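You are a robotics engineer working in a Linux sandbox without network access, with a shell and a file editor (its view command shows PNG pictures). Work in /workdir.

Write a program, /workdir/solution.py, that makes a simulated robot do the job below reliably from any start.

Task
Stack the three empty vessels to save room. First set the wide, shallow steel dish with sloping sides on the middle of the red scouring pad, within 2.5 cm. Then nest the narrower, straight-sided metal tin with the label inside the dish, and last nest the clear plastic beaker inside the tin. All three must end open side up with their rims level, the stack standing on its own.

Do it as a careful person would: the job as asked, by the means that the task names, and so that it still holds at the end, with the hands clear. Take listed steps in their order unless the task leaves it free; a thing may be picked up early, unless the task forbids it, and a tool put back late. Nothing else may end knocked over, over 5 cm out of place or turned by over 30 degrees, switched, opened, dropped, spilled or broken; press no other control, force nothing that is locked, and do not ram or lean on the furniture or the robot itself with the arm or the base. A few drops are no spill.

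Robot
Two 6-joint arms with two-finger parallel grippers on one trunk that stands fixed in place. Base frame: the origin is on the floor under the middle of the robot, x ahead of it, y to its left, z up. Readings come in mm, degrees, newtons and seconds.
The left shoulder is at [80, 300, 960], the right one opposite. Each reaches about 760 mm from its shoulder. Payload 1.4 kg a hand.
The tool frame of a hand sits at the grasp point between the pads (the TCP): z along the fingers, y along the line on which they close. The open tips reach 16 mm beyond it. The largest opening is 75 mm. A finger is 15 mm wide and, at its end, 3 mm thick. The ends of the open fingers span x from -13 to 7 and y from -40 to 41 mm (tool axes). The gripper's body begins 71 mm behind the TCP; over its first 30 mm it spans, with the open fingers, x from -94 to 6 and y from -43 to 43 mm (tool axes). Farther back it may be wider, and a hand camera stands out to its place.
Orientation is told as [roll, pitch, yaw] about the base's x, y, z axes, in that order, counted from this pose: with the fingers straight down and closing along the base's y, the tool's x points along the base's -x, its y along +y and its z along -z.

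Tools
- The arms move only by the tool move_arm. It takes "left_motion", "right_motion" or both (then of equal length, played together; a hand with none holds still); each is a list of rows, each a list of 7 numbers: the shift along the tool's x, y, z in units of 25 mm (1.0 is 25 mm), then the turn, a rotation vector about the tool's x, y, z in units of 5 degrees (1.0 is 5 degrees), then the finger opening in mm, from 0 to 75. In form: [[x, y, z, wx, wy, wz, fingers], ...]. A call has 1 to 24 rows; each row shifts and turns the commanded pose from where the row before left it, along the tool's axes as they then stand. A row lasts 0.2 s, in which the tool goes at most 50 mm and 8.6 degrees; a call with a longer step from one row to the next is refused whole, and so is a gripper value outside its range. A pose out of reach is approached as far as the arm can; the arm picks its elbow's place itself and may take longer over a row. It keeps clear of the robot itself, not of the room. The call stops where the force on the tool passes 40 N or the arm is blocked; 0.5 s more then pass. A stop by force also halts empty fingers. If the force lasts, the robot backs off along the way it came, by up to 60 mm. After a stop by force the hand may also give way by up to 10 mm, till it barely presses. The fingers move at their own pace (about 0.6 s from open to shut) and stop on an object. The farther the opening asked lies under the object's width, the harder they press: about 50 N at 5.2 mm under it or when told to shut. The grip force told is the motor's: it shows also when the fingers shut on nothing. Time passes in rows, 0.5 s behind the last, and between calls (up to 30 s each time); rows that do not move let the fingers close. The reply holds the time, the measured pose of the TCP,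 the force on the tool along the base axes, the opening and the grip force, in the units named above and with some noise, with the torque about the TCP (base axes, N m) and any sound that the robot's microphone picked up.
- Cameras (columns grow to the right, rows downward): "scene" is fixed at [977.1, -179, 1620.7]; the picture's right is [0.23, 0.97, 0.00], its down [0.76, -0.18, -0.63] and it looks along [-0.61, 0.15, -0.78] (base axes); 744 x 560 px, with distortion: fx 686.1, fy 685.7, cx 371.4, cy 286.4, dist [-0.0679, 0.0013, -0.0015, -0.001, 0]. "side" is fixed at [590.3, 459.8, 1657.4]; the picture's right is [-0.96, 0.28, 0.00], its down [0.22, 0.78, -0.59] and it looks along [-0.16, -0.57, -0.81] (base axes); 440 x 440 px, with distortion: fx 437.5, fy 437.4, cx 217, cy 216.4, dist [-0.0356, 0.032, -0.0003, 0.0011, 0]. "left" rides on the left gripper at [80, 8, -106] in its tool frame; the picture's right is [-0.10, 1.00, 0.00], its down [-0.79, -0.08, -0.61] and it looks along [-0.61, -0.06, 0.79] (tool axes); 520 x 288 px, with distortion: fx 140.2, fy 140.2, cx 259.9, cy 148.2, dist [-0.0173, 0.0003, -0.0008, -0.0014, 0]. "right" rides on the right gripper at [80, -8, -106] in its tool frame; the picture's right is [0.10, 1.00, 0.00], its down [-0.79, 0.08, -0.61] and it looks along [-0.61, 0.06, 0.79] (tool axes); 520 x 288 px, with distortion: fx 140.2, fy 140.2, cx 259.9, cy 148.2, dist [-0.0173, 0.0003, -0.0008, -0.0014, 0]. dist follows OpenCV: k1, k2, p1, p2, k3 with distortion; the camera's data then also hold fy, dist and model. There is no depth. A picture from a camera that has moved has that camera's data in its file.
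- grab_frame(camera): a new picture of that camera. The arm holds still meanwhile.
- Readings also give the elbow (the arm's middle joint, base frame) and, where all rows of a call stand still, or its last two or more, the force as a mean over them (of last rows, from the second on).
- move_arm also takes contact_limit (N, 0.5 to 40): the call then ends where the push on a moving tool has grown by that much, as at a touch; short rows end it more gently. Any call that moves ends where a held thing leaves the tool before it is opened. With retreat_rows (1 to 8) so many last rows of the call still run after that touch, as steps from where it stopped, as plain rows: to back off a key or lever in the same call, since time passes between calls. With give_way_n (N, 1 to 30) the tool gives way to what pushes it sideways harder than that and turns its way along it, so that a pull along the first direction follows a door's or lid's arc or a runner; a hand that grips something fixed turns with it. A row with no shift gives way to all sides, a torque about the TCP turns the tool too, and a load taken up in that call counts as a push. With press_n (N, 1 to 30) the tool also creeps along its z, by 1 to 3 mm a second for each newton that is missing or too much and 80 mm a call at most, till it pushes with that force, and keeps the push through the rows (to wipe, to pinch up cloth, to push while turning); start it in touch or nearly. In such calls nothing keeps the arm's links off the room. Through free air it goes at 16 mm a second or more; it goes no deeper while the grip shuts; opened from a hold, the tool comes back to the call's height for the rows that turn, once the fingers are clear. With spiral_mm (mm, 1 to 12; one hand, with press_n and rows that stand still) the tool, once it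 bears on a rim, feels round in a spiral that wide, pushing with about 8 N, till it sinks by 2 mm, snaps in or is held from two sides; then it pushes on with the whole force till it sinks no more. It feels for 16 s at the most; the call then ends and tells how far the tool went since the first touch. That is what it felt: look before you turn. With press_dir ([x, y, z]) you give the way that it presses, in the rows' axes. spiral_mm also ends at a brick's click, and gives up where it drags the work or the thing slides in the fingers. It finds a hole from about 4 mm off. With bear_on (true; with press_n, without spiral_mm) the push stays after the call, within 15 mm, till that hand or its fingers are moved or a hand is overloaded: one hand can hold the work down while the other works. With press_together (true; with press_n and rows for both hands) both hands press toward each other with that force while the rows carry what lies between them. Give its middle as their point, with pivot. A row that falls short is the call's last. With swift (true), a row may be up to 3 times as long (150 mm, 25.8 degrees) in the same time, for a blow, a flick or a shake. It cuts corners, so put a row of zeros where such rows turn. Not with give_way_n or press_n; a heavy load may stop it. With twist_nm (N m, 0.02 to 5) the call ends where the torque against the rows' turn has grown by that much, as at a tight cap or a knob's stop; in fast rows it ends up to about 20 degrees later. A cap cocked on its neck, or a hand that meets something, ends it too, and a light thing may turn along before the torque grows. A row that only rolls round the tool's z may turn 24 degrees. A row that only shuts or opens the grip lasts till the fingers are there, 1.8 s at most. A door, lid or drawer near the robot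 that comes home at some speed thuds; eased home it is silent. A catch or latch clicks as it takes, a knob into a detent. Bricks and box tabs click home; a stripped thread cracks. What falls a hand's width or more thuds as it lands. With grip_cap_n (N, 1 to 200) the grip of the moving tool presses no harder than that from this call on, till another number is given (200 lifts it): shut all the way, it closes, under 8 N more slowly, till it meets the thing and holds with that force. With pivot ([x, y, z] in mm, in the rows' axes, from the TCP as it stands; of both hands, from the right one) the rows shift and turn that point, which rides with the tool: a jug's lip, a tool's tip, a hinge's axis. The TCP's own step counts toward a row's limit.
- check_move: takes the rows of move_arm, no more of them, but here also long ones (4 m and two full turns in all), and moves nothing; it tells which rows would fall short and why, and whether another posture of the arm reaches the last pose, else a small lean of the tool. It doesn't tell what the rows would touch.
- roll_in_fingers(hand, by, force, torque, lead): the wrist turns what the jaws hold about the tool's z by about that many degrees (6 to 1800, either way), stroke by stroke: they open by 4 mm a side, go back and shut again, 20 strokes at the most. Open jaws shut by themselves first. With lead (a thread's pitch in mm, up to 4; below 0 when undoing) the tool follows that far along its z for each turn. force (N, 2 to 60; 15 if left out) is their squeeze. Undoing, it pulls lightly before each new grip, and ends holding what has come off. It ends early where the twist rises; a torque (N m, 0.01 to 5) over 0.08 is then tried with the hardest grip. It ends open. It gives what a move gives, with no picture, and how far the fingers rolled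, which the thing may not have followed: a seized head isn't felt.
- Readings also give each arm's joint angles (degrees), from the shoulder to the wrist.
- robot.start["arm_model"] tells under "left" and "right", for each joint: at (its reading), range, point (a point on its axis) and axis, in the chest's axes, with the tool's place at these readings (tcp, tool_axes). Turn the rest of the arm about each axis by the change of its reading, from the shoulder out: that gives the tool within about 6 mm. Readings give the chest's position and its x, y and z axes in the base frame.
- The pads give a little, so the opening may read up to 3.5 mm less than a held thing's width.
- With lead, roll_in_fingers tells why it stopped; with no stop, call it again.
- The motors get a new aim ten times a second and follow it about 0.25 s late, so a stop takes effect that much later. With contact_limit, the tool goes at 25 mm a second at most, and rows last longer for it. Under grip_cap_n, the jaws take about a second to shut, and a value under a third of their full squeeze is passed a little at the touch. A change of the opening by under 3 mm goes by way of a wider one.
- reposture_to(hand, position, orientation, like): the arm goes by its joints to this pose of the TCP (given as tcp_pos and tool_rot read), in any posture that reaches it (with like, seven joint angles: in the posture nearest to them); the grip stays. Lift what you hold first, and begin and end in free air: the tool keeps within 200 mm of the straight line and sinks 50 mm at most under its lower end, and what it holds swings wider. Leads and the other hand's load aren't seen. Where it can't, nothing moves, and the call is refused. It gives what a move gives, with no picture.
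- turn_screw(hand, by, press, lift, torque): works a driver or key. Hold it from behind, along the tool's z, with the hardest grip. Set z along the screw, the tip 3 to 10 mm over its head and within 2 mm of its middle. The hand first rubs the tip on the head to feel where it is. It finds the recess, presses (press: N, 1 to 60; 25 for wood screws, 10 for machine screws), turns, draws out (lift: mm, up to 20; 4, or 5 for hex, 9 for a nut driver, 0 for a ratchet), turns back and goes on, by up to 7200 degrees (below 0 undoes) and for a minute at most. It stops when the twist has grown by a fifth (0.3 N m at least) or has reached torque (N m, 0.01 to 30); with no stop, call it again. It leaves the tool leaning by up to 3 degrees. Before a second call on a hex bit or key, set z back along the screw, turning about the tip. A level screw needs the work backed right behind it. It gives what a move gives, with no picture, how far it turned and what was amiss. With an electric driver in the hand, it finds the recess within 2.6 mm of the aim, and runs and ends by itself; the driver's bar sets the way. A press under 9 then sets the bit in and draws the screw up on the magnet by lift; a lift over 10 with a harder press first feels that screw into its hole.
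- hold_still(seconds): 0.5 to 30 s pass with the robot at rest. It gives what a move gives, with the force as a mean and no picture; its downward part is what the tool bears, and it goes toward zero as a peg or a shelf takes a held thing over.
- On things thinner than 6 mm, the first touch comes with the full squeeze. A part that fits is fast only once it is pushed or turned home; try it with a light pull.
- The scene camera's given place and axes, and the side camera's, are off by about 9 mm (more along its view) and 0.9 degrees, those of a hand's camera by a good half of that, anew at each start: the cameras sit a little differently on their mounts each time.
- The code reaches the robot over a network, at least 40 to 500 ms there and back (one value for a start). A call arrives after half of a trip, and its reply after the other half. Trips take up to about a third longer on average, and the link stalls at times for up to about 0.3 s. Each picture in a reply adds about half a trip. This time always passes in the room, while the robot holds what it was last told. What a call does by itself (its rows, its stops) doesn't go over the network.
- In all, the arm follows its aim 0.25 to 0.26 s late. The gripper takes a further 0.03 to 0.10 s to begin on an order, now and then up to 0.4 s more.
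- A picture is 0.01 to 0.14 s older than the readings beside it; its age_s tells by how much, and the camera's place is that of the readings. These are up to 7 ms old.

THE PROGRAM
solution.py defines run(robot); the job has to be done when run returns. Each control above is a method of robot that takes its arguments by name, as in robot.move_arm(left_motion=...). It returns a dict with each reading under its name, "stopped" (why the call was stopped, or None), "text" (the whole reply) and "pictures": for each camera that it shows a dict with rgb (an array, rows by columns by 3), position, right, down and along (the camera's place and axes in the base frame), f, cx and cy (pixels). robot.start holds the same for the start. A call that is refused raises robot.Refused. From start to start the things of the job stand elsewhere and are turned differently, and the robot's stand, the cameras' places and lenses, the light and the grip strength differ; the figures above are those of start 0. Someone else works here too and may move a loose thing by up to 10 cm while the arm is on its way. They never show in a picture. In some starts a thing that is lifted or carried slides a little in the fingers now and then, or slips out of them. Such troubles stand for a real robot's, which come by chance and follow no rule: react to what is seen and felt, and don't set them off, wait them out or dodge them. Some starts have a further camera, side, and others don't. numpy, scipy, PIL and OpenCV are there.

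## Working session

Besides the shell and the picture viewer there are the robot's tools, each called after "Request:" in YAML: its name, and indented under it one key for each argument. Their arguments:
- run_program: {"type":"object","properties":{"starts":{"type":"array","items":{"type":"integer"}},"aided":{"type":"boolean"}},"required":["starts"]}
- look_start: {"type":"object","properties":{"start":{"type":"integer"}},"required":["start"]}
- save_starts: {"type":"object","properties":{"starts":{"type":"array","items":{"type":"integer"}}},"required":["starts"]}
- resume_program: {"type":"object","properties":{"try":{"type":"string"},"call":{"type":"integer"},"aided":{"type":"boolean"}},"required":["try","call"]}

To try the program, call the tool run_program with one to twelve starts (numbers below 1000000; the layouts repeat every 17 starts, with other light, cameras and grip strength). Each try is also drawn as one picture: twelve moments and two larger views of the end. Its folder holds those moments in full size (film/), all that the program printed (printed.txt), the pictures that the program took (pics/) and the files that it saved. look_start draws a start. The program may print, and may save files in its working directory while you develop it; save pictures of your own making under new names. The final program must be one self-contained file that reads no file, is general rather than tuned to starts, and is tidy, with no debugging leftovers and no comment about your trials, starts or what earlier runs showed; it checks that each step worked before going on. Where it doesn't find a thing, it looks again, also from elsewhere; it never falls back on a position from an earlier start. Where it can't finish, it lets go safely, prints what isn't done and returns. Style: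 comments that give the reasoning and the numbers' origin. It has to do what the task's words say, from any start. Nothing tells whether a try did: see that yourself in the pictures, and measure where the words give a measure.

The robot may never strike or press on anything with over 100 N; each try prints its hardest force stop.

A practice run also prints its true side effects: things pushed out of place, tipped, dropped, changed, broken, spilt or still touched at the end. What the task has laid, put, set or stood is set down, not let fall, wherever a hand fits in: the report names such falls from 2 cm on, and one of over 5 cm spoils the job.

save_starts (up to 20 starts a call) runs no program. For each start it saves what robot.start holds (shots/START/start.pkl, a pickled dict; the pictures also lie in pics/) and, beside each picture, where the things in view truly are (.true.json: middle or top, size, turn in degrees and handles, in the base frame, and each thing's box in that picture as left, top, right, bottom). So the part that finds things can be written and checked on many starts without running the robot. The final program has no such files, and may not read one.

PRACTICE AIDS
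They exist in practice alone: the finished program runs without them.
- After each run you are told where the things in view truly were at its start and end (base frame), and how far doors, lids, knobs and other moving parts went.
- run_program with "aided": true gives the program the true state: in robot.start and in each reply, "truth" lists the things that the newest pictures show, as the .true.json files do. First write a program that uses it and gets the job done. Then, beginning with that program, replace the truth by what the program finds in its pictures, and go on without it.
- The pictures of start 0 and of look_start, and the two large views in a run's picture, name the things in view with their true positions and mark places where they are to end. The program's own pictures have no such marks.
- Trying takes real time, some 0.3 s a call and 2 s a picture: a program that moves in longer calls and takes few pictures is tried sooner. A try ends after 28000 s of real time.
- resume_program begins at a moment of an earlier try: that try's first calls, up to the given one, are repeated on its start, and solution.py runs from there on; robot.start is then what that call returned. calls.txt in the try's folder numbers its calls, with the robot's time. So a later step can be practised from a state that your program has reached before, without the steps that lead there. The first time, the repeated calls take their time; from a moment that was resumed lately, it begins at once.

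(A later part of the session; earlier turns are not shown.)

View /workdir/pics/ends.png

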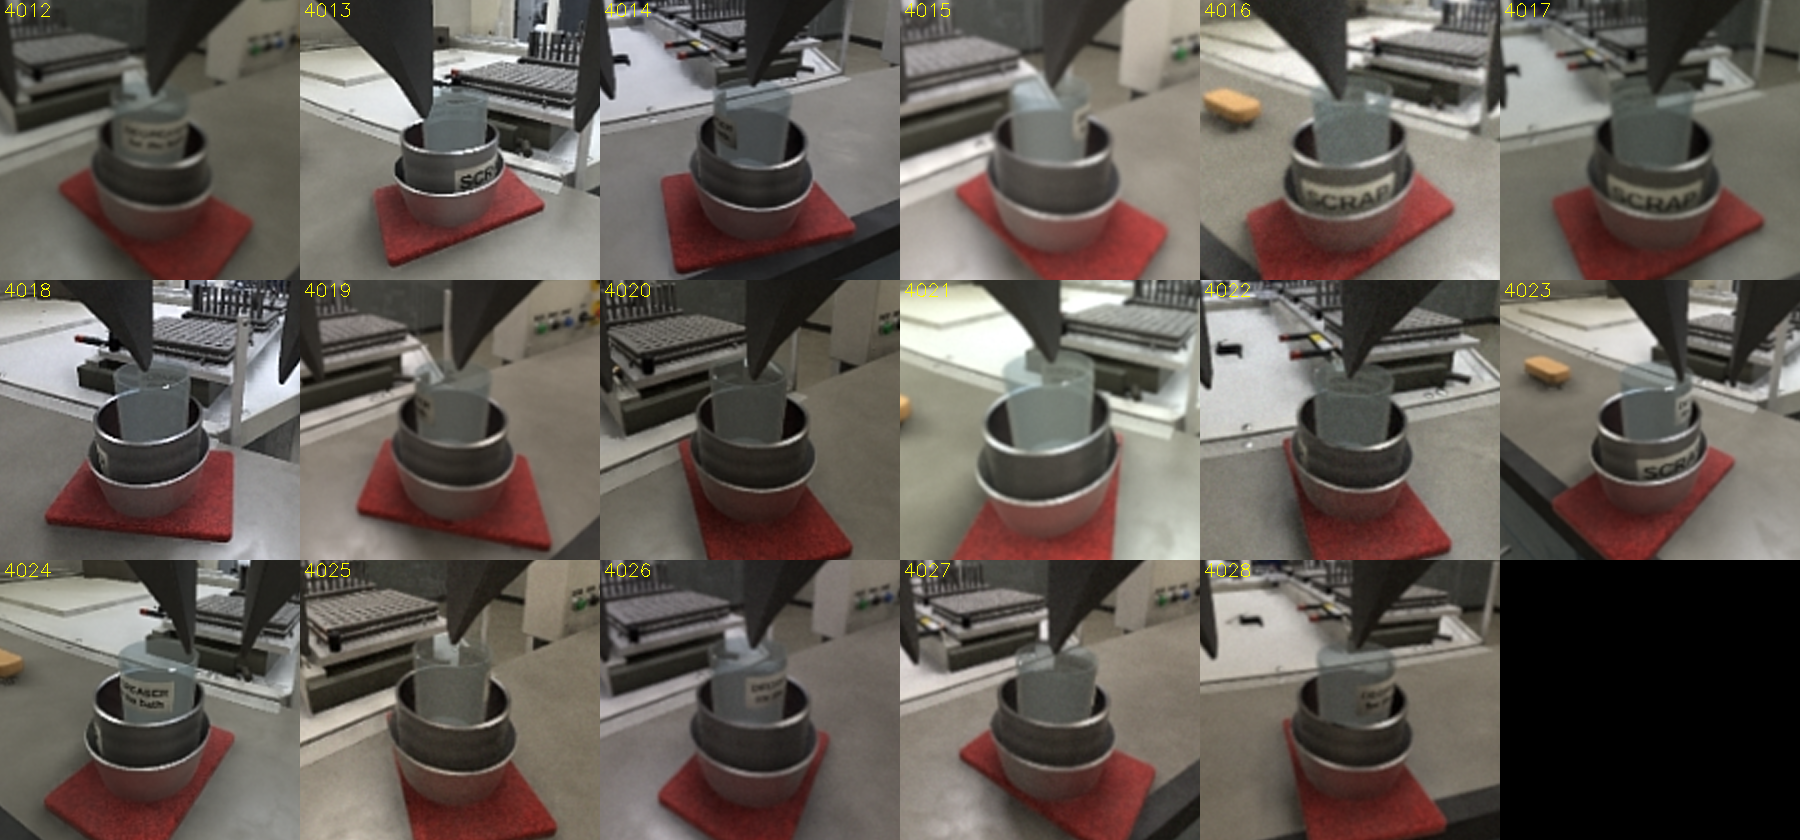

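View /workdir/runs/024_start4022/film.png

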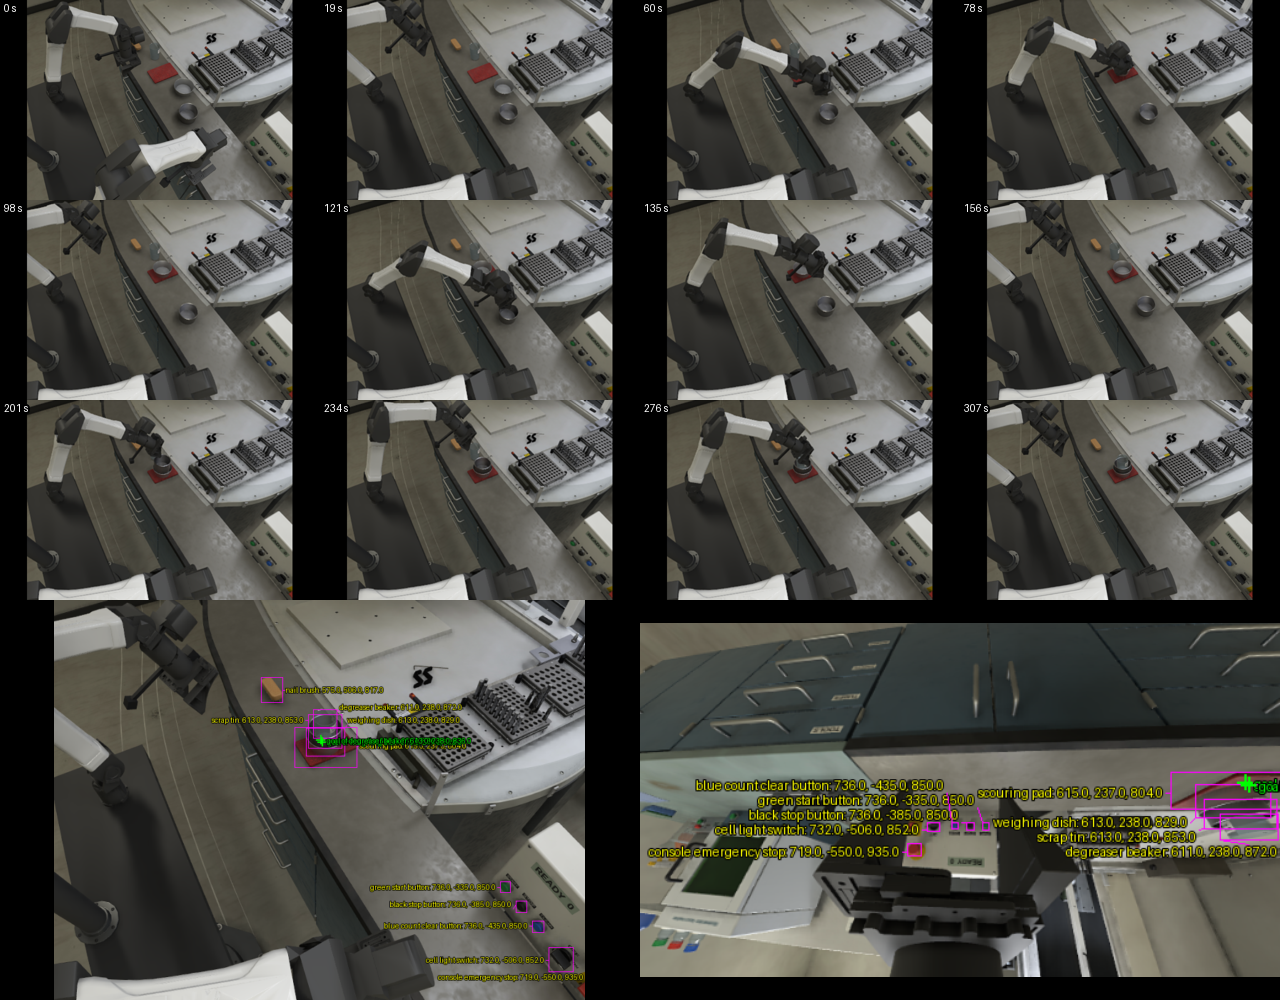

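Request:
run_program:
  starts: [104729,211111,318271,425933,533057,640219,747377,854533,961699,68861,176023,283181]

```text
start 104729: the program ran to its end; ended at 220 s after 97 calls; force stops 0; side effects: none; picture: runs/025_start104729/film.png
truly, at the start (base frame, mm): weighing dish middle [518.0, -261.0, 820.0], turned -10.0 degrees; scouring pad middle [589.0, -101.0, 805.0], turned 23.0 degrees; scrap tin middle [558.0, -426.0, 828.0], turned 161.0 degrees; degreaser beaker middle [586.0, 29.0, 843.0], turned 97.0 degrees; nail brush middle [575.0, 135.0, 817.0], turned -90.0 degrees; jaws drawer middle [652.0, 185.0, 687.0], slid to 0.0 (shut 0.0, open 420.0); green start button middle [736.0, -435.0, 850.0], slid to -0.0 (shut 0.0, open 4.0); black stop button middle [736.0, -485.0, 850.0], slid to -0.0 (shut 0.0, open 4.0); blue count clear button middle [736.0, -535.0, 850.0], slid to -0.0 (shut 0.0, open 4.0); collets drawer middle [652.0, 185.0, 557.0], slid to 0.0 (shut 0.0, open 420.0)
truly, at the end (base frame, mm): weighing dish middle [584.0, -99.0, 829.0], turned 5.0 degrees; scouring pad middle [589.0, -101.0, 804.0], turned 23.0 degrees; scrap tin middle [584.0, -99.0, 853.0], turned -156.0 degrees; degreaser beaker middle [590.0, -101.0, 872.0], turned 86.0 degrees; nail brush middle [575.0, 135.0, 817.0], turned -90.0 degrees; green start button middle [736.0, -435.0, 850.0], slid to -0.0 (shut 0.0, open 4.0); black stop button middle [736.0, -485.0, 850.0], slid to -0.0 (shut 0.0, open 4.0)
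truly, parts that move: jaws drawer slides from 0 (shut) to 420 (open) mm: 0 at the start, 0 to 0 on the way, 0 at the end; green start button slides from 0 (shut) to 4 (open) mm: -0 at the start, -0 to -0 on the way, -0 at the end; black stop button slides from 0 (shut) to 4 (open) mm: -0 at the start, -0 to -0 on the way, -0 at the end; blue count clear button slides from 0 (shut) to 4 (open) mm: -0 at the start, -0 to -0 on the way, -0 at the end; collets drawer slides from 0 (shut) to 420 (open) mm: 0 at the start, 0 to 0 on the way, 0 at the end; narrow cupboard door turns from 0 (shut) to 100 (open) degrees: 0 at the start, 0 to 0 on the way, 0 at the end; cell light switch turns from 0 (shut) to 90 (open) degrees: 90 at the start, 90 to 90 on the way, 90 at the end; console emergency stop slides from 0 (shut) to 8 (open) mm: 0 at the start, 0 to 0 on the way, 0 at the end
The right hand takes the dish to the pad.
The right hand takes the tin to the dish.
The right hand takes the beaker to the tin.
The three vessels are stacked on the pad.

start 211111: the program ran to its end; ended at 276 s after 126 calls; force stops 0; side effects: none; picture: runs/025_start211111/film.png
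truly, at the start (base frame, mm): weighing dish middle [602.0, -21.0, 820.0], turned -80.0 degrees; scouring pad middle [589.0, 195.0, 805.0], turned 96.0 degrees; scrap tin middle [553.0, -205.0, 828.0], turned -150.0 degrees; degreaser beaker middle [710.0, 464.0, 843.0], turned 142.0 degrees; nail brush middle [625.0, 490.0, 817.0], turned -90.0 degrees; jaws drawer middle [702.0, 235.0, 687.0], slid to 0.0 (shut 0.0, open 420.0); green start button middle [786.0, -385.0, 850.0], slid to -0.0 (shut 0.0, open 4.0); black stop button middle [786.0, -435.0, 850.0], slid to -0.0 (shut 0.0, open 4.0); blue count clear button middle [786.0, -485.0, 850.0], slid to -0.0 (shut 0.0, open 4.0)
truly, at the end (base frame, mm): weighing dish middle [588.0, 195.0, 829.0], turned -64.0 degrees; scouring pad middle [589.0, 195.0, 804.0], turned 96.0 degrees; scrap tin middle [588.0, 195.0, 853.0], turned -90.0 degrees; degreaser beaker middle [591.0, 194.0, 872.0], turned 106.0 degrees; nail brush middle [625.0, 490.0, 817.0], turned -90.0 degrees
truly, parts that move: jaws drawer slides from 0 (shut) to 420 (open) mm: 0 at the start, 0 to 0 on the way, 0 at the end; green start button slides from 0 (shut) to 4 (open) mm: -0 at the start, -0 to -0 on the way, -0 at the end; black stop button slides from 0 (shut) to 4 (open) mm: -0 at the start, -0 to -0 on the way, -0 at the end; blue count clear button slides from 0 (shut) to 4 (open) mm: -0 at the start, -0 to -0 on the way, -0 at the end; collets drawer slides from 0 (shut) to 420 (open) mm: 0 at the start, 0 to 0 on the way, 0 at the end; narrow cupboard door turns from 0 (shut) to 100 (open) degrees: 0 at the start, 0 to 0 on the way, 0 at the end
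The left hand takes the dish to the pad.
The right hand takes the tin aside.
The left hand takes the tin to the dish.
The left hand takes the beaker to the tin.
The three vessels are stacked on the pad.

start 318271: the program ran to its end; ended at 229 s after 99 calls; force stops 0; side effects: none; picture: runs/025_start318271/film.png
truly, at the start (base frame, mm): weighing dish middle [632.0, -162.0, 820.0], turned -43.0 degrees; scouring pad middle [568.0, 64.0, 805.0], turned 114.0 degrees; scrap tin middle [633.0, -332.0, 828.0], turned 40.0 degrees; degreaser beaker middle [479.0, 238.0, 843.0], turned -59.0 degrees; nail brush middle [575.0, 285.0, 817.0], turned -90.0 degrees; jaws drawer middle [652.0, 235.0, 687.0], slid to 0.0 (shut 0.0, open 420.0); green start button middle [736.0, -385.0, 850.0], slid to -0.0 (shut 0.0, open 4.0); black stop button middle [736.0, -435.0, 850.0], slid to -0.0 (shut 0.0, open 4.0); blue count clear button middle [736.0, -485.0, 850.0], slid to -0.0 (shut 0.0, open 4.0); cell light switch middle [732.0, -556.0, 852.0], turned to 90.0 degrees (shut 0.0, open 90.0); collets drawer middle [652.0, 235.0, 557.0], slid to 0.0 (shut 0.0, open 420.0); console emergency stop middle [719.0, -600.0, 935.0], slid to 0.0 (shut 0.0, open 8.0)
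truly, at the end (base frame, mm): weighing dish middle [569.0, 67.0, 829.0], turned -19.0 degrees; scouring pad middle [568.0, 64.0, 804.0], turned 114.0 degrees; scrap tin middle [569.0, 68.0, 853.0], turned 70.0 degrees; degreaser beaker middle [573.0, 65.0, 872.0], turned -75.0 degrees; nail brush middle [575.0, 285.0, 817.0], turned -90.0 degrees; green start button middle [736.0, -385.0, 850.0], slid to -0.0 (shut 0.0, open 4.0); black stop button middle [736.0, -435.0, 850.0], slid to -0.0 (shut 0.0, open 4.0)
truly, parts that move: jaws drawer slides from 0 (shut) to 420 (open) mm: 0 at the start, 0 to 0 on the way, 0 at the end; green start button slides from 0 (shut) to 4 (open) mm: -0 at the start, -0 to -0 on the way, -0 at the end; black stop button slides from 0 (shut) to 4 (open) mm: -0 at the start, -0 to -0 on the way, -0 at the end; blue count clear button slides from 0 (shut) to 4 (open) mm: -0 at the start, -0 to -0 on the way, -0 at the end; cell light switch turns from 0 (shut) to 90 (open) degrees: 90 at the start, 90 to 90 on the way, 90 at the end; collets drawer slides from 0 (shut) to 420 (open) mm: 0 at the start, 0 to 0 on the way, 0 at the end; console emergency stop slides from 0 (shut) to 8 (open) mm: 0 at the start, 0 to 0 on the way, 0 at the end; narrow cupboard door turns from 0 (shut) to 100 (open) degrees: 0 at the start, 0 to 0 on the way, 0 at the end
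The right hand takes the dish to the pad.
The right hand takes the tin to the dish.
The left hand takes the beaker to the tin.
The three vessels are stacked on the pad.

start 425933: the program ran to its end; ended at 300 s after 127 calls; force stops 0; side effects: none; picture: runs/025_start425933/film.png
truly, at the start (base frame, mm): weighing dish middle [648.0, -130.0, 820.0], turned -84.0 degrees; scouring pad middle [527.0, 88.0, 805.0], turned -162.0 degrees; scrap tin middle [503.0, -195.0, 828.0], turned 47.0 degrees; degreaser beaker middle [485.0, 239.0, 843.0], turned 6.0 degrees; nail brush middle [575.0, 387.0, 817.0], turned -90.0 degrees; jaws drawer middle [652.0, 185.0, 687.0], slid to 0.0 (shut 0.0, open 420.0); green start button middle [736.0, -435.0, 850.0], slid to -0.0 (shut 0.0, open 4.0); black stop button middle [736.0, -485.0, 850.0], slid to -0.0 (shut 0.0, open 4.0); blue count clear button middle [736.0, -535.0, 850.0], slid to -0.0 (shut 0.0, open 4.0); collets drawer middle [652.0, 185.0, 557.0], slid to 0.0 (shut 0.0, open 420.0)
truly, at the end (base frame, mm): weighing dish middle [524.0, 92.0, 829.0], turned -47.0 degrees; scouring pad middle [528.0, 88.0, 804.0], turned -162.0 degrees; scrap tin middle [524.0, 92.0, 853.0], turned 79.0 degrees; degreaser beaker middle [526.0, 91.0, 872.0], turned -11.0 degrees; nail brush middle [575.0, 387.0, 817.0], turned -90.0 degrees; green start button middle [736.0, -435.0, 850.0], slid to -0.0 (shut 0.0, open 4.0); black stop button middle [736.0, -485.0, 850.0], slid to -0.0 (shut 0.0, open 4.0)
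truly, parts that move: jaws drawer slides from 0 (shut) to 420 (open) mm: 0 at the start, 0 to 0 on the way, 0 at the end; green start button slides from 0 (shut) to 4 (open) mm: -0 at the start, -0 to -0 on the way, -0 at the end; black stop button slides from 0 (shut) to 4 (open) mm: -0 at the start, -0 to -0 on the way, -0 at the end; blue count clear button slides from 0 (shut) to 4 (open) mm: -0 at the start, -0 to -0 on the way, -0 at the end; collets drawer slides from 0 (shut) to 420 (open) mm: 0 at the start, 0 to 0 on the way, 0 at the end; narrow cupboard door turns from 0 (shut) to 100 (open) degrees: 0 at the start, 0 to 0 on the way, 0 at the end; cell light switch turns from 0 (shut) to 90 (open) degrees: 90 at the start, 90 to 90 on the way, 90 at the end
The right hand takes the dish to the pad.
The right hand takes the tin to the dish.
Trouble: the tin is not in the fingers.
Trouble: the right arm was stopped in row 1 (right hand): the held thing left the tool; the commanded pose is now the measured one.
The right hand takes the tin to the dish.
The left hand takes the beaker to the tin.
The three vessels are stacked on the pad.

start 533057: the program ran to its end; ended at 301 s after 122 calls; force stops 0; side effects: none; picture: runs/025_start533057/film.png
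truly, at the start (base frame, mm): weighing dish middle [602.0, -21.0, 820.0], turned -80.0 degrees; scouring pad middle [589.0, 195.0, 805.0], turned 96.0 degrees; scrap tin middle [553.0, -205.0, 828.0], turned -150.0 degrees; degreaser beaker middle [710.0, 464.0, 843.0], turned 142.0 degrees; nail brush middle [625.0, 490.0, 817.0], turned -90.0 degrees; jaws drawer middle [702.0, 235.0, 687.0], slid to 0.0 (shut 0.0, open 420.0); green start button middle [786.0, -385.0, 850.0], slid to -0.0 (shut 0.0, open 4.0); black stop button middle [786.0, -435.0, 850.0], slid to -0.0 (shut 0.0, open 4.0); blue count clear button middle [786.0, -485.0, 850.0], slid to -0.0 (shut 0.0, open 4.0)
truly, at the end (base frame, mm): weighing dish middle [593.0, 196.0, 829.0], turned -69.0 degrees; scouring pad middle [590.0, 195.0, 804.0], turned 96.0 degrees; scrap tin middle [593.0, 196.0, 853.0], turned -91.0 degrees; degreaser beaker middle [599.0, 197.0, 872.0], turned 107.0 degrees; nail brush middle [625.0, 490.0, 817.0], turned -90.0 degrees
truly, parts that move: jaws drawer slides from 0 (shut) to 420 (open) mm: 0 at the start, 0 to 0 on the way, 0 at the end; green start button slides from 0 (shut) to 4 (open) mm: -0 at the start, -0 to -0 on the way, -0 at the end; black stop button slides from 0 (shut) to 4 (open) mm: -0 at the start, -0 to -0 on the way, -0 at the end; blue count clear button slides from 0 (shut) to 4 (open) mm: -0 at the start, -0 to -0 on the way, -0 at the end; collets drawer slides from 0 (shut) to 420 (open) mm: 0 at the start, 0 to 0 on the way, 0 at the end; narrow cupboard door turns from 0 (shut) to 100 (open) degrees: 0 at the start, 0 to 0 on the way, 0 at the end
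The left hand takes the dish to the pad.
The right hand takes the tin aside.
The left hand takes the tin to the dish.
The left hand takes the beaker to the tin.
The three vessels are stacked on the pad.

start 640219: the program ran to its end; ended at 307 s after 127 calls; force stops 0; side effects: none; picture: runs/025_start640219/film.png
truly, at the start (base frame, mm): weighing dish middle [564.0, 63.0, 820.0], turned 52.0 degrees; scouring pad middle [563.0, 248.0, 805.0], turned 177.0 degrees; scrap tin middle [672.0, -100.0, 828.0], turned 55.0 degrees; degreaser beaker middle [568.0, 386.0, 843.0], turned -31.0 degrees; nail brush middle [625.0, 494.0, 817.0], turned -90.0 degrees; jaws drawer middle [702.0, 235.0, 687.0], slid to 0.0 (shut 0.0, open 420.0); green start button middle [786.0, -385.0, 850.0], slid to -0.0 (shut 0.0, open 4.0); black stop button middle [786.0, -435.0, 850.0], slid to -0.0 (shut 0.0, open 4.0); blue count clear button middle [786.0, -485.0, 850.0], slid to -0.0 (shut 0.0, open 4.0)
truly, at the end (base frame, mm): weighing dish middle [562.0, 248.0, 829.0], turned 68.0 degrees; scouring pad middle [563.0, 248.0, 804.0], turned 177.0 degrees; scrap tin middle [561.0, 248.0, 853.0], turned 99.0 degrees; degreaser beaker middle [561.0, 248.0, 872.0], turned -46.0 degrees; nail brush middle [625.0, 494.0, 817.0], turned -90.0 degrees
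truly, parts that move: jaws drawer slides from 0 (shut) to 420 (open) mm: 0 at the start, 0 to 0 on the way, 0 at the end; green start button slides from 0 (shut) to 4 (open) mm: -0 at the start, -0 to -0 on the way, -0 at the end; black stop button slides from 0 (shut) to 4 (open) mm: -0 at the start, -0 to -0 on the way, -0 at the end; blue count clear button slides from 0 (shut) to 4 (open) mm: -0 at the start, -0 to -0 on the way, -0 at the end; collets drawer slides from 0 (shut) to 420 (open) mm: 0 at the start, 0 to 0 on the way, 0 at the end
The left hand takes the dish to the pad.
The right hand takes the tin aside.
The left hand takes the tin to the dish.
The left hand takes the beaker to the tin.
The three vessels are stacked on the pad.

start 747377: the program ran to its end; ended at 249 s after 108 calls; force stops 0; side effects: none; picture: runs/025_start747377/film.png
truly, at the start (base frame, mm): weighing dish middle [648.0, -365.0, 820.0], turned 55.0 degrees; scouring pad middle [632.0, -132.0, 805.0], turned 108.0 degrees; scrap tin middle [500.0, -505.0, 828.0], turned 164.0 degrees; degreaser beaker middle [501.0, -11.0, 843.0], turned 111.0 degrees; nail brush middle [575.0, 129.0, 817.0], turned -90.0 degrees; jaws drawer middle [652.0, 185.0, 687.0], slid to 0.0 (shut 0.0, open 420.0); green start button middle [736.0, -435.0, 850.0], slid to -0.0 (shut 0.0, open 4.0); black stop button middle [736.0, -485.0, 850.0], slid to -0.0 (shut 0.0, open 4.0); blue count clear button middle [736.0, -535.0, 850.0], slid to -0.0 (shut 0.0, open 4.0); collets drawer middle [652.0, 185.0, 557.0], slid to 0.0 (shut 0.0, open 420.0)
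truly, at the end (base frame, mm): weighing dish middle [631.0, -125.0, 829.0], turned 86.0 degrees; scouring pad middle [633.0, -131.0, 804.0], turned 108.0 degrees; scrap tin middle [631.0, -126.0, 853.0], turned -168.0 degrees; degreaser beaker middle [635.0, -127.0, 872.0], turned 95.0 degrees; nail brush middle [575.0, 129.0, 817.0], turned -90.0 degrees; green start button middle [736.0, -435.0, 850.0], slid to -0.0 (shut 0.0, open 4.0); black stop button middle [736.0, -485.0, 850.0], slid to -0.0 (shut 0.0, open 4.0)
truly, parts that move: jaws drawer slides from 0 (shut) to 420 (open) mm: 0 at the start, 0 to 0 on the way, 0 at the end; green start button slides from 0 (shut) to 4 (open) mm: -0 at the start, -0 to -0 on the way, -0 at the end; black stop button slides from 0 (shut) to 4 (open) mm: -0 at the start, -0 to -0 on the way, -0 at the end; blue count clear button slides from 0 (shut) to 4 (open) mm: -0 at the start, -0 to -0 on the way, -0 at the end; collets drawer slides from 0 (shut) to 420 (open) mm: 0 at the start, 0 to 0 on the way, 0 at the end; cell light switch turns from 0 (shut) to 90 (open) degrees: 90 at the start, 90 to 90 on the way, 90 at the end; console emergency stop slides from 0 (shut) to 8 (open) mm: 0 at the start, 0 to 0 on the way, 0 at the end; main switch turns from 0 (shut) to 90 (open) degrees: 90 at the start, 90 to 90 on the way, 90 at the end
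The right hand takes the dish to the pad.
The right hand takes the tin to the dish.
The right hand takes the beaker to the tin.
The three vessels are stacked on the pad.

start 854533: the program ran to its end; ended at 242 s after 106 calls; force stops 0; side effects: none; picture: runs/025_start854533/film.png
truly, at the start (base frame, mm): weighing dish middle [523.0, -227.0, 820.0], turned 27.0 degrees; scouring pad middle [513.0, -94.0, 805.0], turned 179.0 degrees; scrap tin middle [515.0, -380.0, 828.0], turned -66.0 degrees; degreaser beaker middle [608.0, 36.0, 843.0], turned 56.0 degrees; nail brush middle [575.0, 205.0, 817.0], turned -90.0 degrees; jaws drawer middle [652.0, 235.0, 687.0], slid to 0.0 (shut 0.0, open 420.0); green start button middle [736.0, -385.0, 850.0], slid to -0.0 (shut 0.0, open 4.0); black stop button middle [736.0, -435.0, 850.0], slid to -0.0 (shut 0.0, open 4.0); blue count clear button middle [736.0, -485.0, 850.0], slid to -0.0 (shut 0.0, open 4.0); collets drawer middle [652.0, 235.0, 557.0], slid to 0.0 (shut 0.0, open 420.0); cell light switch middle [732.0, -556.0, 852.0], turned to 90.0 degrees (shut 0.0, open 90.0); console emergency stop middle [719.0, -600.0, 935.0], slid to 0.0 (shut 0.0, open 8.0)
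truly, at the end (base frame, mm): weighing dish middle [513.0, -94.0, 829.0], turned 49.0 degrees; scouring pad middle [514.0, -94.0, 804.0], turned 179.0 degrees; scrap tin middle [513.0, -94.0, 853.0], turned -21.0 degrees; degreaser beaker middle [518.0, -97.0, 872.0], turned 40.0 degrees; nail brush middle [575.0, 205.0, 817.0], turned -90.0 degrees; green start button middle [736.0, -385.0, 850.0], slid to -0.0 (shut 0.0, open 4.0); black stop button middle [736.0, -435.0, 850.0], slid to -0.0 (shut 0.0, open 4.0); jaws drawer middle [652.0, 235.0, 687.0], slid to 0.0 (shut 0.0, open 420.0)
truly, parts that move: jaws drawer slides from 0 (shut) to 420 (open) mm: 0 at the start, 0 to 0 on the way, 0 at the end; green start button slides from 0 (shut) to 4 (open) mm: -0 at the start, -0 to -0 on the way, -0 at the end; black stop button slides from 0 (shut) to 4 (open) mm: -0 at the start, -0 to -0 on the way, -0 at the end; blue count clear button slides from 0 (shut) to 4 (open) mm: -0 at the start, -0 to -0 on the way, -0 at the end; collets drawer slides from 0 (shut) to 420 (open) mm: 0 at the start, 0 to 0 on the way, 0 at the end; cell light switch turns from 0 (shut) to 90 (open) degrees: 90 at the start, 90 to 90 on the way, 90 at the end; console emergency stop slides from 0 (shut) to 8 (open) mm: 0 at the start, 0 to 0 on the way, 0 at the end; main switch turns from 0 (shut) to 90 (open) degrees: 90 at the start, 90 to 90 on the way, 90 at the end
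The right hand takes the dish to the pad.
The right hand takes the tin to the dish.
The left hand takes the beaker to the tin.
The three vessels are stacked on the pad.

start 961699: the program ran to its end; ended at 230 s after 110 calls; force stops 0; side effects: none; picture: runs/025_start961699/film.png
truly, at the start (base frame, mm): weighing dish middle [518.0, -261.0, 820.0], turned -10.0 degrees; scouring pad middle [589.0, -101.0, 805.0], turned 23.0 degrees; scrap tin middle [558.0, -426.0, 828.0], turned 161.0 degrees; degreaser beaker middle [586.0, 29.0, 843.0], turned 97.0 degrees; nail brush middle [575.0, 135.0, 817.0], turned -90.0 degrees; jaws drawer middle [652.0, 185.0, 687.0], slid to 0.0 (shut 0.0, open 420.0); green start button middle [736.0, -435.0, 850.0], slid to -0.0 (shut 0.0, open 4.0); black stop button middle [736.0, -485.0, 850.0], slid to -0.0 (shut 0.0, open 4.0); blue count clear button middle [736.0, -535.0, 850.0], slid to -0.0 (shut 0.0, open 4.0); collets drawer middle [652.0, 185.0, 557.0], slid to 0.0 (shut 0.0, open 420.0)
truly, at the end (base frame, mm): weighing dish middle [589.0, -96.0, 829.0], turned 10.0 degrees; scouring pad middle [589.0, -101.0, 804.0], turned 23.0 degrees; scrap tin middle [589.0, -96.0, 853.0], turned -162.0 degrees; degreaser beaker middle [593.0, -95.0, 872.0], turned 87.0 degrees; nail brush middle [575.0, 135.0, 817.0], turned -90.0 degrees; green start button middle [736.0, -435.0, 850.0], slid to -0.0 (shut 0.0, open 4.0); black stop button middle [736.0, -485.0, 850.0], slid to -0.0 (shut 0.0, open 4.0)
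truly, parts that move: jaws drawer slides from 0 (shut) to 420 (open) mm: 0 at the start, 0 to 0 on the way, 0 at the end; green start button slides from 0 (shut) to 4 (open) mm: -0 at the start, -0 to -0 on the way, -0 at the end; black stop button slides from 0 (shut) to 4 (open) mm: -0 at the start, -0 to -0 on the way, -0 at the end; blue count clear button slides from 0 (shut) to 4 (open) mm: -0 at the start, -0 to -0 on the way, -0 at the end; collets drawer slides from 0 (shut) to 420 (open) mm: 0 at the start, 0 to 0 on the way, 0 at the end; narrow cupboard door turns from 0 (shut) to 100 (open) degrees: 0 at the start, 0 to 0 on the way, 0 at the end; cell light switch turns from 0 (shut) to 90 (open) degrees: 90 at the start, 90 to 90 on the way, 90 at the end; console emergency stop slides from 0 (shut) to 8 (open) mm: 0 at the start, 0 to 0 on the way, 0 at the end
The right hand takes the dish to the pad.
The right hand takes the tin to the dish.
The right hand takes the beaker to the tin.
The three vessels are stacked on the pad.

start 68861: the program ran to its end; ended at 244 s after 111 calls; force stops 0; side effects: none; picture: runs/025_start68861/film.png
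truly, at the start (base frame, mm): weighing dish middle [523.0, -227.0, 820.0], turned 27.0 degrees; scouring pad middle [513.0, -94.0, 805.0], turned 179.0 degrees; scrap tin middle [515.0, -380.0, 828.0], turned -66.0 degrees; degreaser beaker middle [608.0, 36.0, 843.0], turned 56.0 degrees; nail brush middle [575.0, 205.0, 817.0], turned -90.0 degrees; jaws drawer middle [652.0, 235.0, 687.0], slid to 0.0 (shut 0.0, open 420.0); green start button middle [736.0, -385.0, 850.0], slid to -0.0 (shut 0.0, open 4.0); black stop button middle [736.0, -435.0, 850.0], slid to -0.0 (shut 0.0, open 4.0); blue count clear button middle [736.0, -485.0, 850.0], slid to -0.0 (shut 0.0, open 4.0); collets drawer middle [652.0, 235.0, 557.0], slid to 0.0 (shut 0.0, open 420.0); cell light switch middle [732.0, -556.0, 852.0], turned to 90.0 degrees (shut 0.0, open 90.0); console emergency stop middle [719.0, -600.0, 935.0], slid to 0.0 (shut 0.0, open 8.0)
truly, at the end (base frame, mm): weighing dish middle [510.0, -90.0, 829.0], turned 57.0 degrees; scouring pad middle [514.0, -93.0, 804.0], turned 179.0 degrees; scrap tin middle [509.0, -90.0, 853.0], turned -23.0 degrees; degreaser beaker middle [512.0, -95.0, 872.0], turned 40.0 degrees; nail brush middle [575.0, 205.0, 817.0], turned -90.0 degrees; green start button middle [736.0, -385.0, 850.0], slid to -0.0 (shut 0.0, open 4.0); black stop button middle [736.0, -435.0, 850.0], slid to -0.0 (shut 0.0, open 4.0); jaws drawer middle [652.0, 235.0, 687.0], slid to 0.0 (shut 0.0, open 420.0)
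truly, parts that move: jaws drawer slides from 0 (shut) to 420 (open) mm: 0 at the start, 0 to 0 on the way, 0 at the end; green start button slides from 0 (shut) to 4 (open) mm: -0 at the start, -0 to -0 on the way, -0 at the end; black stop button slides from 0 (shut) to 4 (open) mm: -0 at the start, -0 to -0 on the way, -0 at the end; blue count clear button slides from 0 (shut) to 4 (open) mm: -0 at the start, -0 to -0 on the way, -0 at the end; collets drawer slides from 0 (shut) to 420 (open) mm: 0 at the start, 0 to 0 on the way, 0 at the end; cell light switch turns from 0 (shut) to 90 (open) degrees: 90 at the start, 90 to 90 on the way, 90 at the end; console emergency stop slides from 0 (shut) to 8 (open) mm: 0 at the start, 0 to 0 on the way, 0 at the end; main switch turns from 0 (shut) to 90 (open) degrees: 90 at the start, 90 to 90 on the way, 90 at the end
The right hand takes the dish to the pad.
The right hand takes the tin to the dish.
The left hand takes the beaker to the tin.
The three vessels are stacked on the pad.

start 176023: the program ran to its end; ended at 291 s after 122 calls; force stops 0; side effects: none; picture: runs/025_start176023/film.png
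truly, at the start (base frame, mm): weighing dish middle [602.0, -21.0, 820.0], turned -80.0 degrees; scouring pad middle [589.0, 195.0, 805.0], turned 96.0 degrees; scrap tin middle [553.0, -205.0, 828.0], turned -150.0 degrees; degreaser beaker middle [710.0, 464.0, 843.0], turned 142.0 degrees; nail brush middle [625.0, 490.0, 817.0], turned -90.0 degrees; jaws drawer middle [702.0, 235.0, 687.0], slid to 0.0 (shut 0.0, open 420.0); green start button middle [786.0, -385.0, 850.0], slid to -0.0 (shut 0.0, open 4.0); black stop button middle [786.0, -435.0, 850.0], slid to -0.0 (shut 0.0, open 4.0); blue count clear button middle [786.0, -485.0, 850.0], slid to -0.0 (shut 0.0, open 4.0)
truly, at the end (base frame, mm): weighing dish middle [590.0, 195.0, 829.0], turned -63.0 degrees; scouring pad middle [589.0, 195.0, 804.0], turned 96.0 degrees; scrap tin middle [590.0, 195.0, 853.0], turned -114.0 degrees; degreaser beaker middle [596.0, 192.0, 872.0], turned 94.0 degrees; nail brush middle [625.0, 490.0, 817.0], turned -90.0 degrees
truly, parts that move: jaws drawer slides from 0 (shut) to 420 (open) mm: 0 at the start, 0 to 0 on the way, 0 at the end; green start button slides from 0 (shut) to 4 (open) mm: -0 at the start, -0 to -0 on the way, -0 at the end; black stop button slides from 0 (shut) to 4 (open) mm: -0 at the start, -0 to -0 on the way, -0 at the end; blue count clear button slides from 0 (shut) to 4 (open) mm: -0 at the start, -0 to -0 on the way, -0 at the end; collets drawer slides from 0 (shut) to 420 (open) mm: 0 at the start, 0 to 0 on the way, 0 at the end; narrow cupboard door turns from 0 (shut) to 100 (open) degrees: 0 at the start, 0 to 0 on the way, 0 at the end
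The left hand takes the dish to the pad.
The right hand takes the tin aside.
The left hand takes the tin to the dish.
The left hand takes the beaker to the tin.
The three vessels are stacked on the pad.

start 283181: the program ran to its end; ended at 227 s after 95 calls; force stops 0; side effects: none; picture: runs/025_start283181/film.png
truly, at the start (base frame, mm): weighing dish middle [615.0, -294.0, 820.0], turned -159.0 degrees; scouring pad middle [603.0, -88.0, 805.0], turned -180.0 degrees; scrap tin middle [705.0, -438.0, 828.0], turned 177.0 degrees; degreaser beaker middle [698.0, 92.0, 843.0], turned -74.0 degrees; nail brush middle [625.0, 215.0, 817.0], turned -90.0 degrees; jaws drawer middle [702.0, 185.0, 687.0], slid to 0.0 (shut 0.0, open 420.0); green start button middle [786.0, -435.0, 850.0], slid to -0.0 (shut 0.0, open 4.0); black stop button middle [786.0, -485.0, 850.0], slid to -0.0 (shut 0.0, open 4.0)
truly, at the end (base frame, mm): weighing dish middle [602.0, -87.0, 829.0], turned -134.0 degrees; scouring pad middle [604.0, -88.0, 804.0], turned -180.0 degrees; scrap tin middle [603.0, -87.0, 853.0], turned -152.0 degrees; degreaser beaker middle [607.0, -89.0, 871.0], turned -90.0 degrees; nail brush middle [625.0, 215.0, 817.0], turned -90.0 degrees
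truly, parts that move: jaws drawer slides from 0 (shut) to 420 (open) mm: 0 at the start, 0 to 0 on the way, 0 at the end; green start button slides from 0 (shut) to 4 (open) mm: -0 at the start, -0 to -0 on the way, -0 at the end; black stop button slides from 0 (shut) to 4 (open) mm: -0 at the start, -0 to -0 on the way, -0 at the end; blue count clear button slides from 0 (shut) to 4 (open) mm: -0 at the start, -0 to -0 on the way, -0 at the end; cell light switch turns from 0 (shut) to 90 (open) degrees: 90 at the start, 90 to 90 on the way, 90 at the end; console emergency stop slides from 0 (shut) to 8 (open) mm: 0 at the start, 0 to 0 on the way, 0 at the end; narrow cupboard door turns from 0 (shut) to 100 (open) degrees: 0 at the start, 0 to 0 on the way, 0 at the end; collets drawer slides from 0 (shut) to 420 (open) mm: 0 at the start, 0 to 0 on the way, 0 at the end
The right hand takes the dish to the pad.
The right hand takes the tin to the dish.
The left hand takes the beaker to the tin.
The three vessels are stacked on the pad.
```

```bash
cd /workdir && OMP_NUM_THREADS=1 python t_end.py 025; md5sum solution.py runs/023_start4012/solution.py runs/025_start283181/solution.py; grep -c Trouble runs/02[345]_*/printed.txt | grep -v ':0'; grep -nE "^(import|from) " solution.py; ls runs/025_start425933/pics/*.png | xargs -n1 basename | tr '\n' ' '
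```

```text
4729 plumb True tilt dish 0.7 (0.69) tin 0.8 (0.43) beaker 2.0 (0.66)
6023 plumb True tilt dish 0.4 (0.75) tin 1.7 (0.38) beaker 1.2 (0.45)
1111 plumb True tilt dish 0.6 (0.76) tin 0.8 (0.42) beaker 1.5 (0.62)
3181 plumb True tilt dish 0.6 (0.74) tin 3.6 (0.50) beaker 3.0 (0.31)
8271 plumb True tilt dish 0.8 (0.75) tin 1.1 (0.43) beaker 2.4 (0.49)
5933 plumb True tilt dish 0.5 (0.74) tin 1.0 (0.44) beaker 0.8 (0.62)
3057 plumb True tilt dish 0.6 (0.73) tin 1.2 (0.34) beaker 1.1 (0.40)
0219 plumb True tilt dish 0.3 (0.71) tin 0.9 (0.42) beaker 1.2 (0.42)
8861 plumb True tilt dish 0.6 (0.71) tin 1.4 (0.49) beaker 2.5 (0.29)
7377 plumb True tilt dish 0.6 (0.68) tin 2.4 (0.35) beaker 2.6 (0.30)
4533 plumb True tilt dish 0.7 (0.72) tin 1.5 (0.53) beaker 0.6 (0.36)
1699 plumb True tilt dish 0.5 (0.69) tin 1.3 (0.42) beaker 2.4 (0.58)
a9e4f88ad9534dd39de7802e6717ccb8  solution.py
a9e4f88ad9534dd39de7802e6717ccb8  runs/023_start4012/solution.py
a9e4f88ad9534dd39de7802e6717ccb8  runs/025_start283181/solution.py
runs/023_start4015/printed.txt:1
runs/023_start4020/printed.txt:1
runs/024_start4022/printed.txt:1
runs/025_start425933/printed.txt:2
10:import copy
11:import itertools
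12:from dataclasses import dataclass
14:import cv2
15:import numpy as np
16:from numpy.linalg import inv, norm
000_left.png 000_right.png 000_scene.png 000_side.png 005_left.png 006_left.png 010_right.png 011_right.png 014_side.png 015_scene.png 018_right.png 021_right.png 029_right.png 032_right.png 035_right.png 047_side.png 048_scene.png 051_right.png 053_right.png 059_right.png 069_left.png 070_left.png 074_right.png 075_right.png 078_side.png 079_scene.png 082_right.png 084_right.png 090_right.png 092_right.png 094_right.png 098_right.png 100_right.png 112_side.png 113_scene.png 116_left.png 119_left.png 121_left.png 127_left.png 129_left.png 132_left.png 147_side.png 148_scene.png 151_left.png 
```

View /workdir/pics/ends.png

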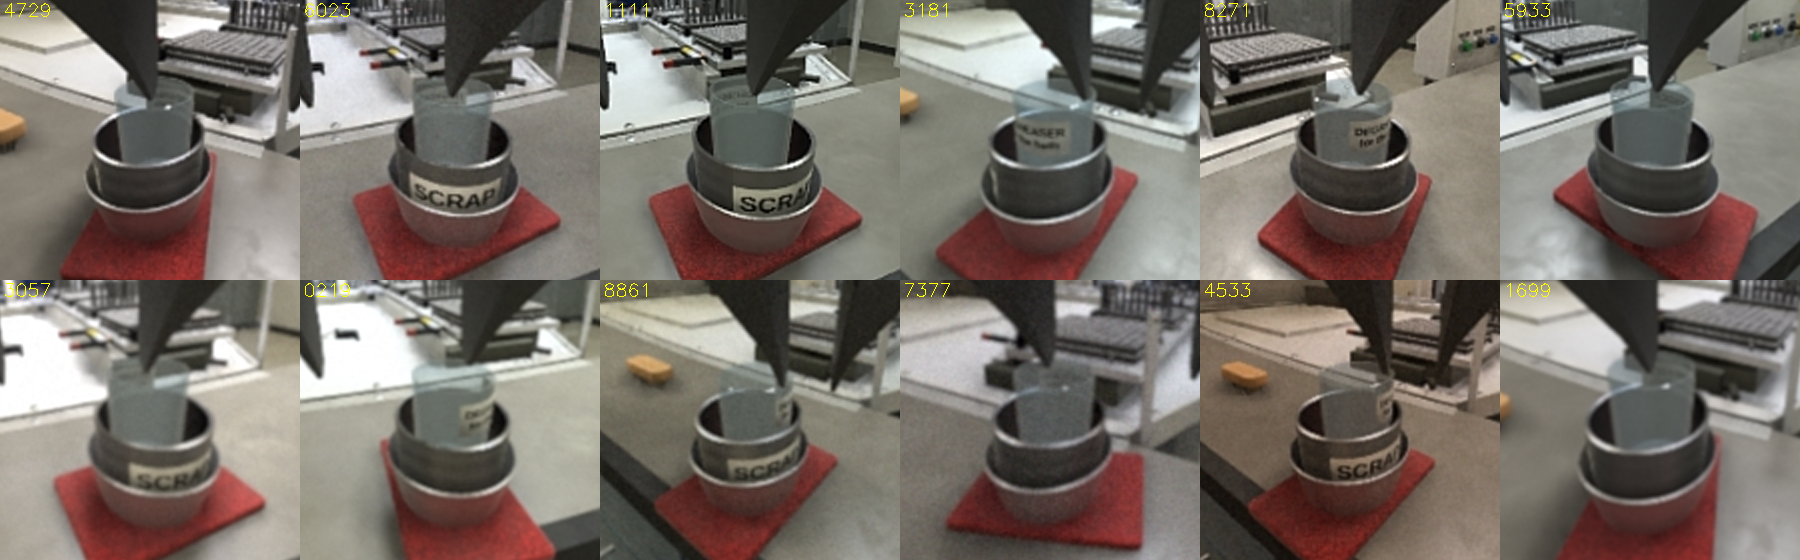

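View /workdir/runs/025_start425933/film.png

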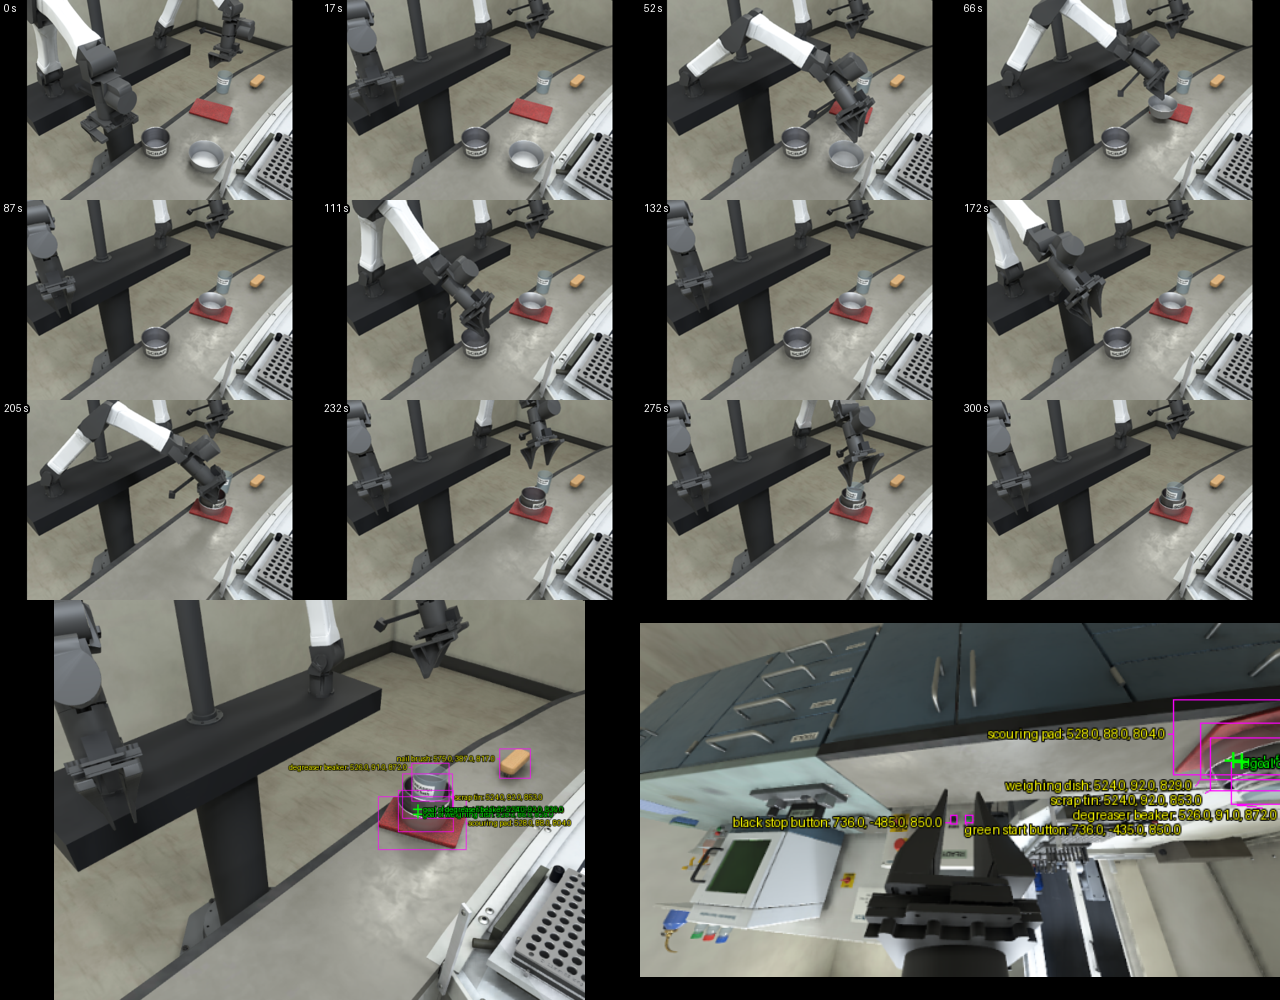

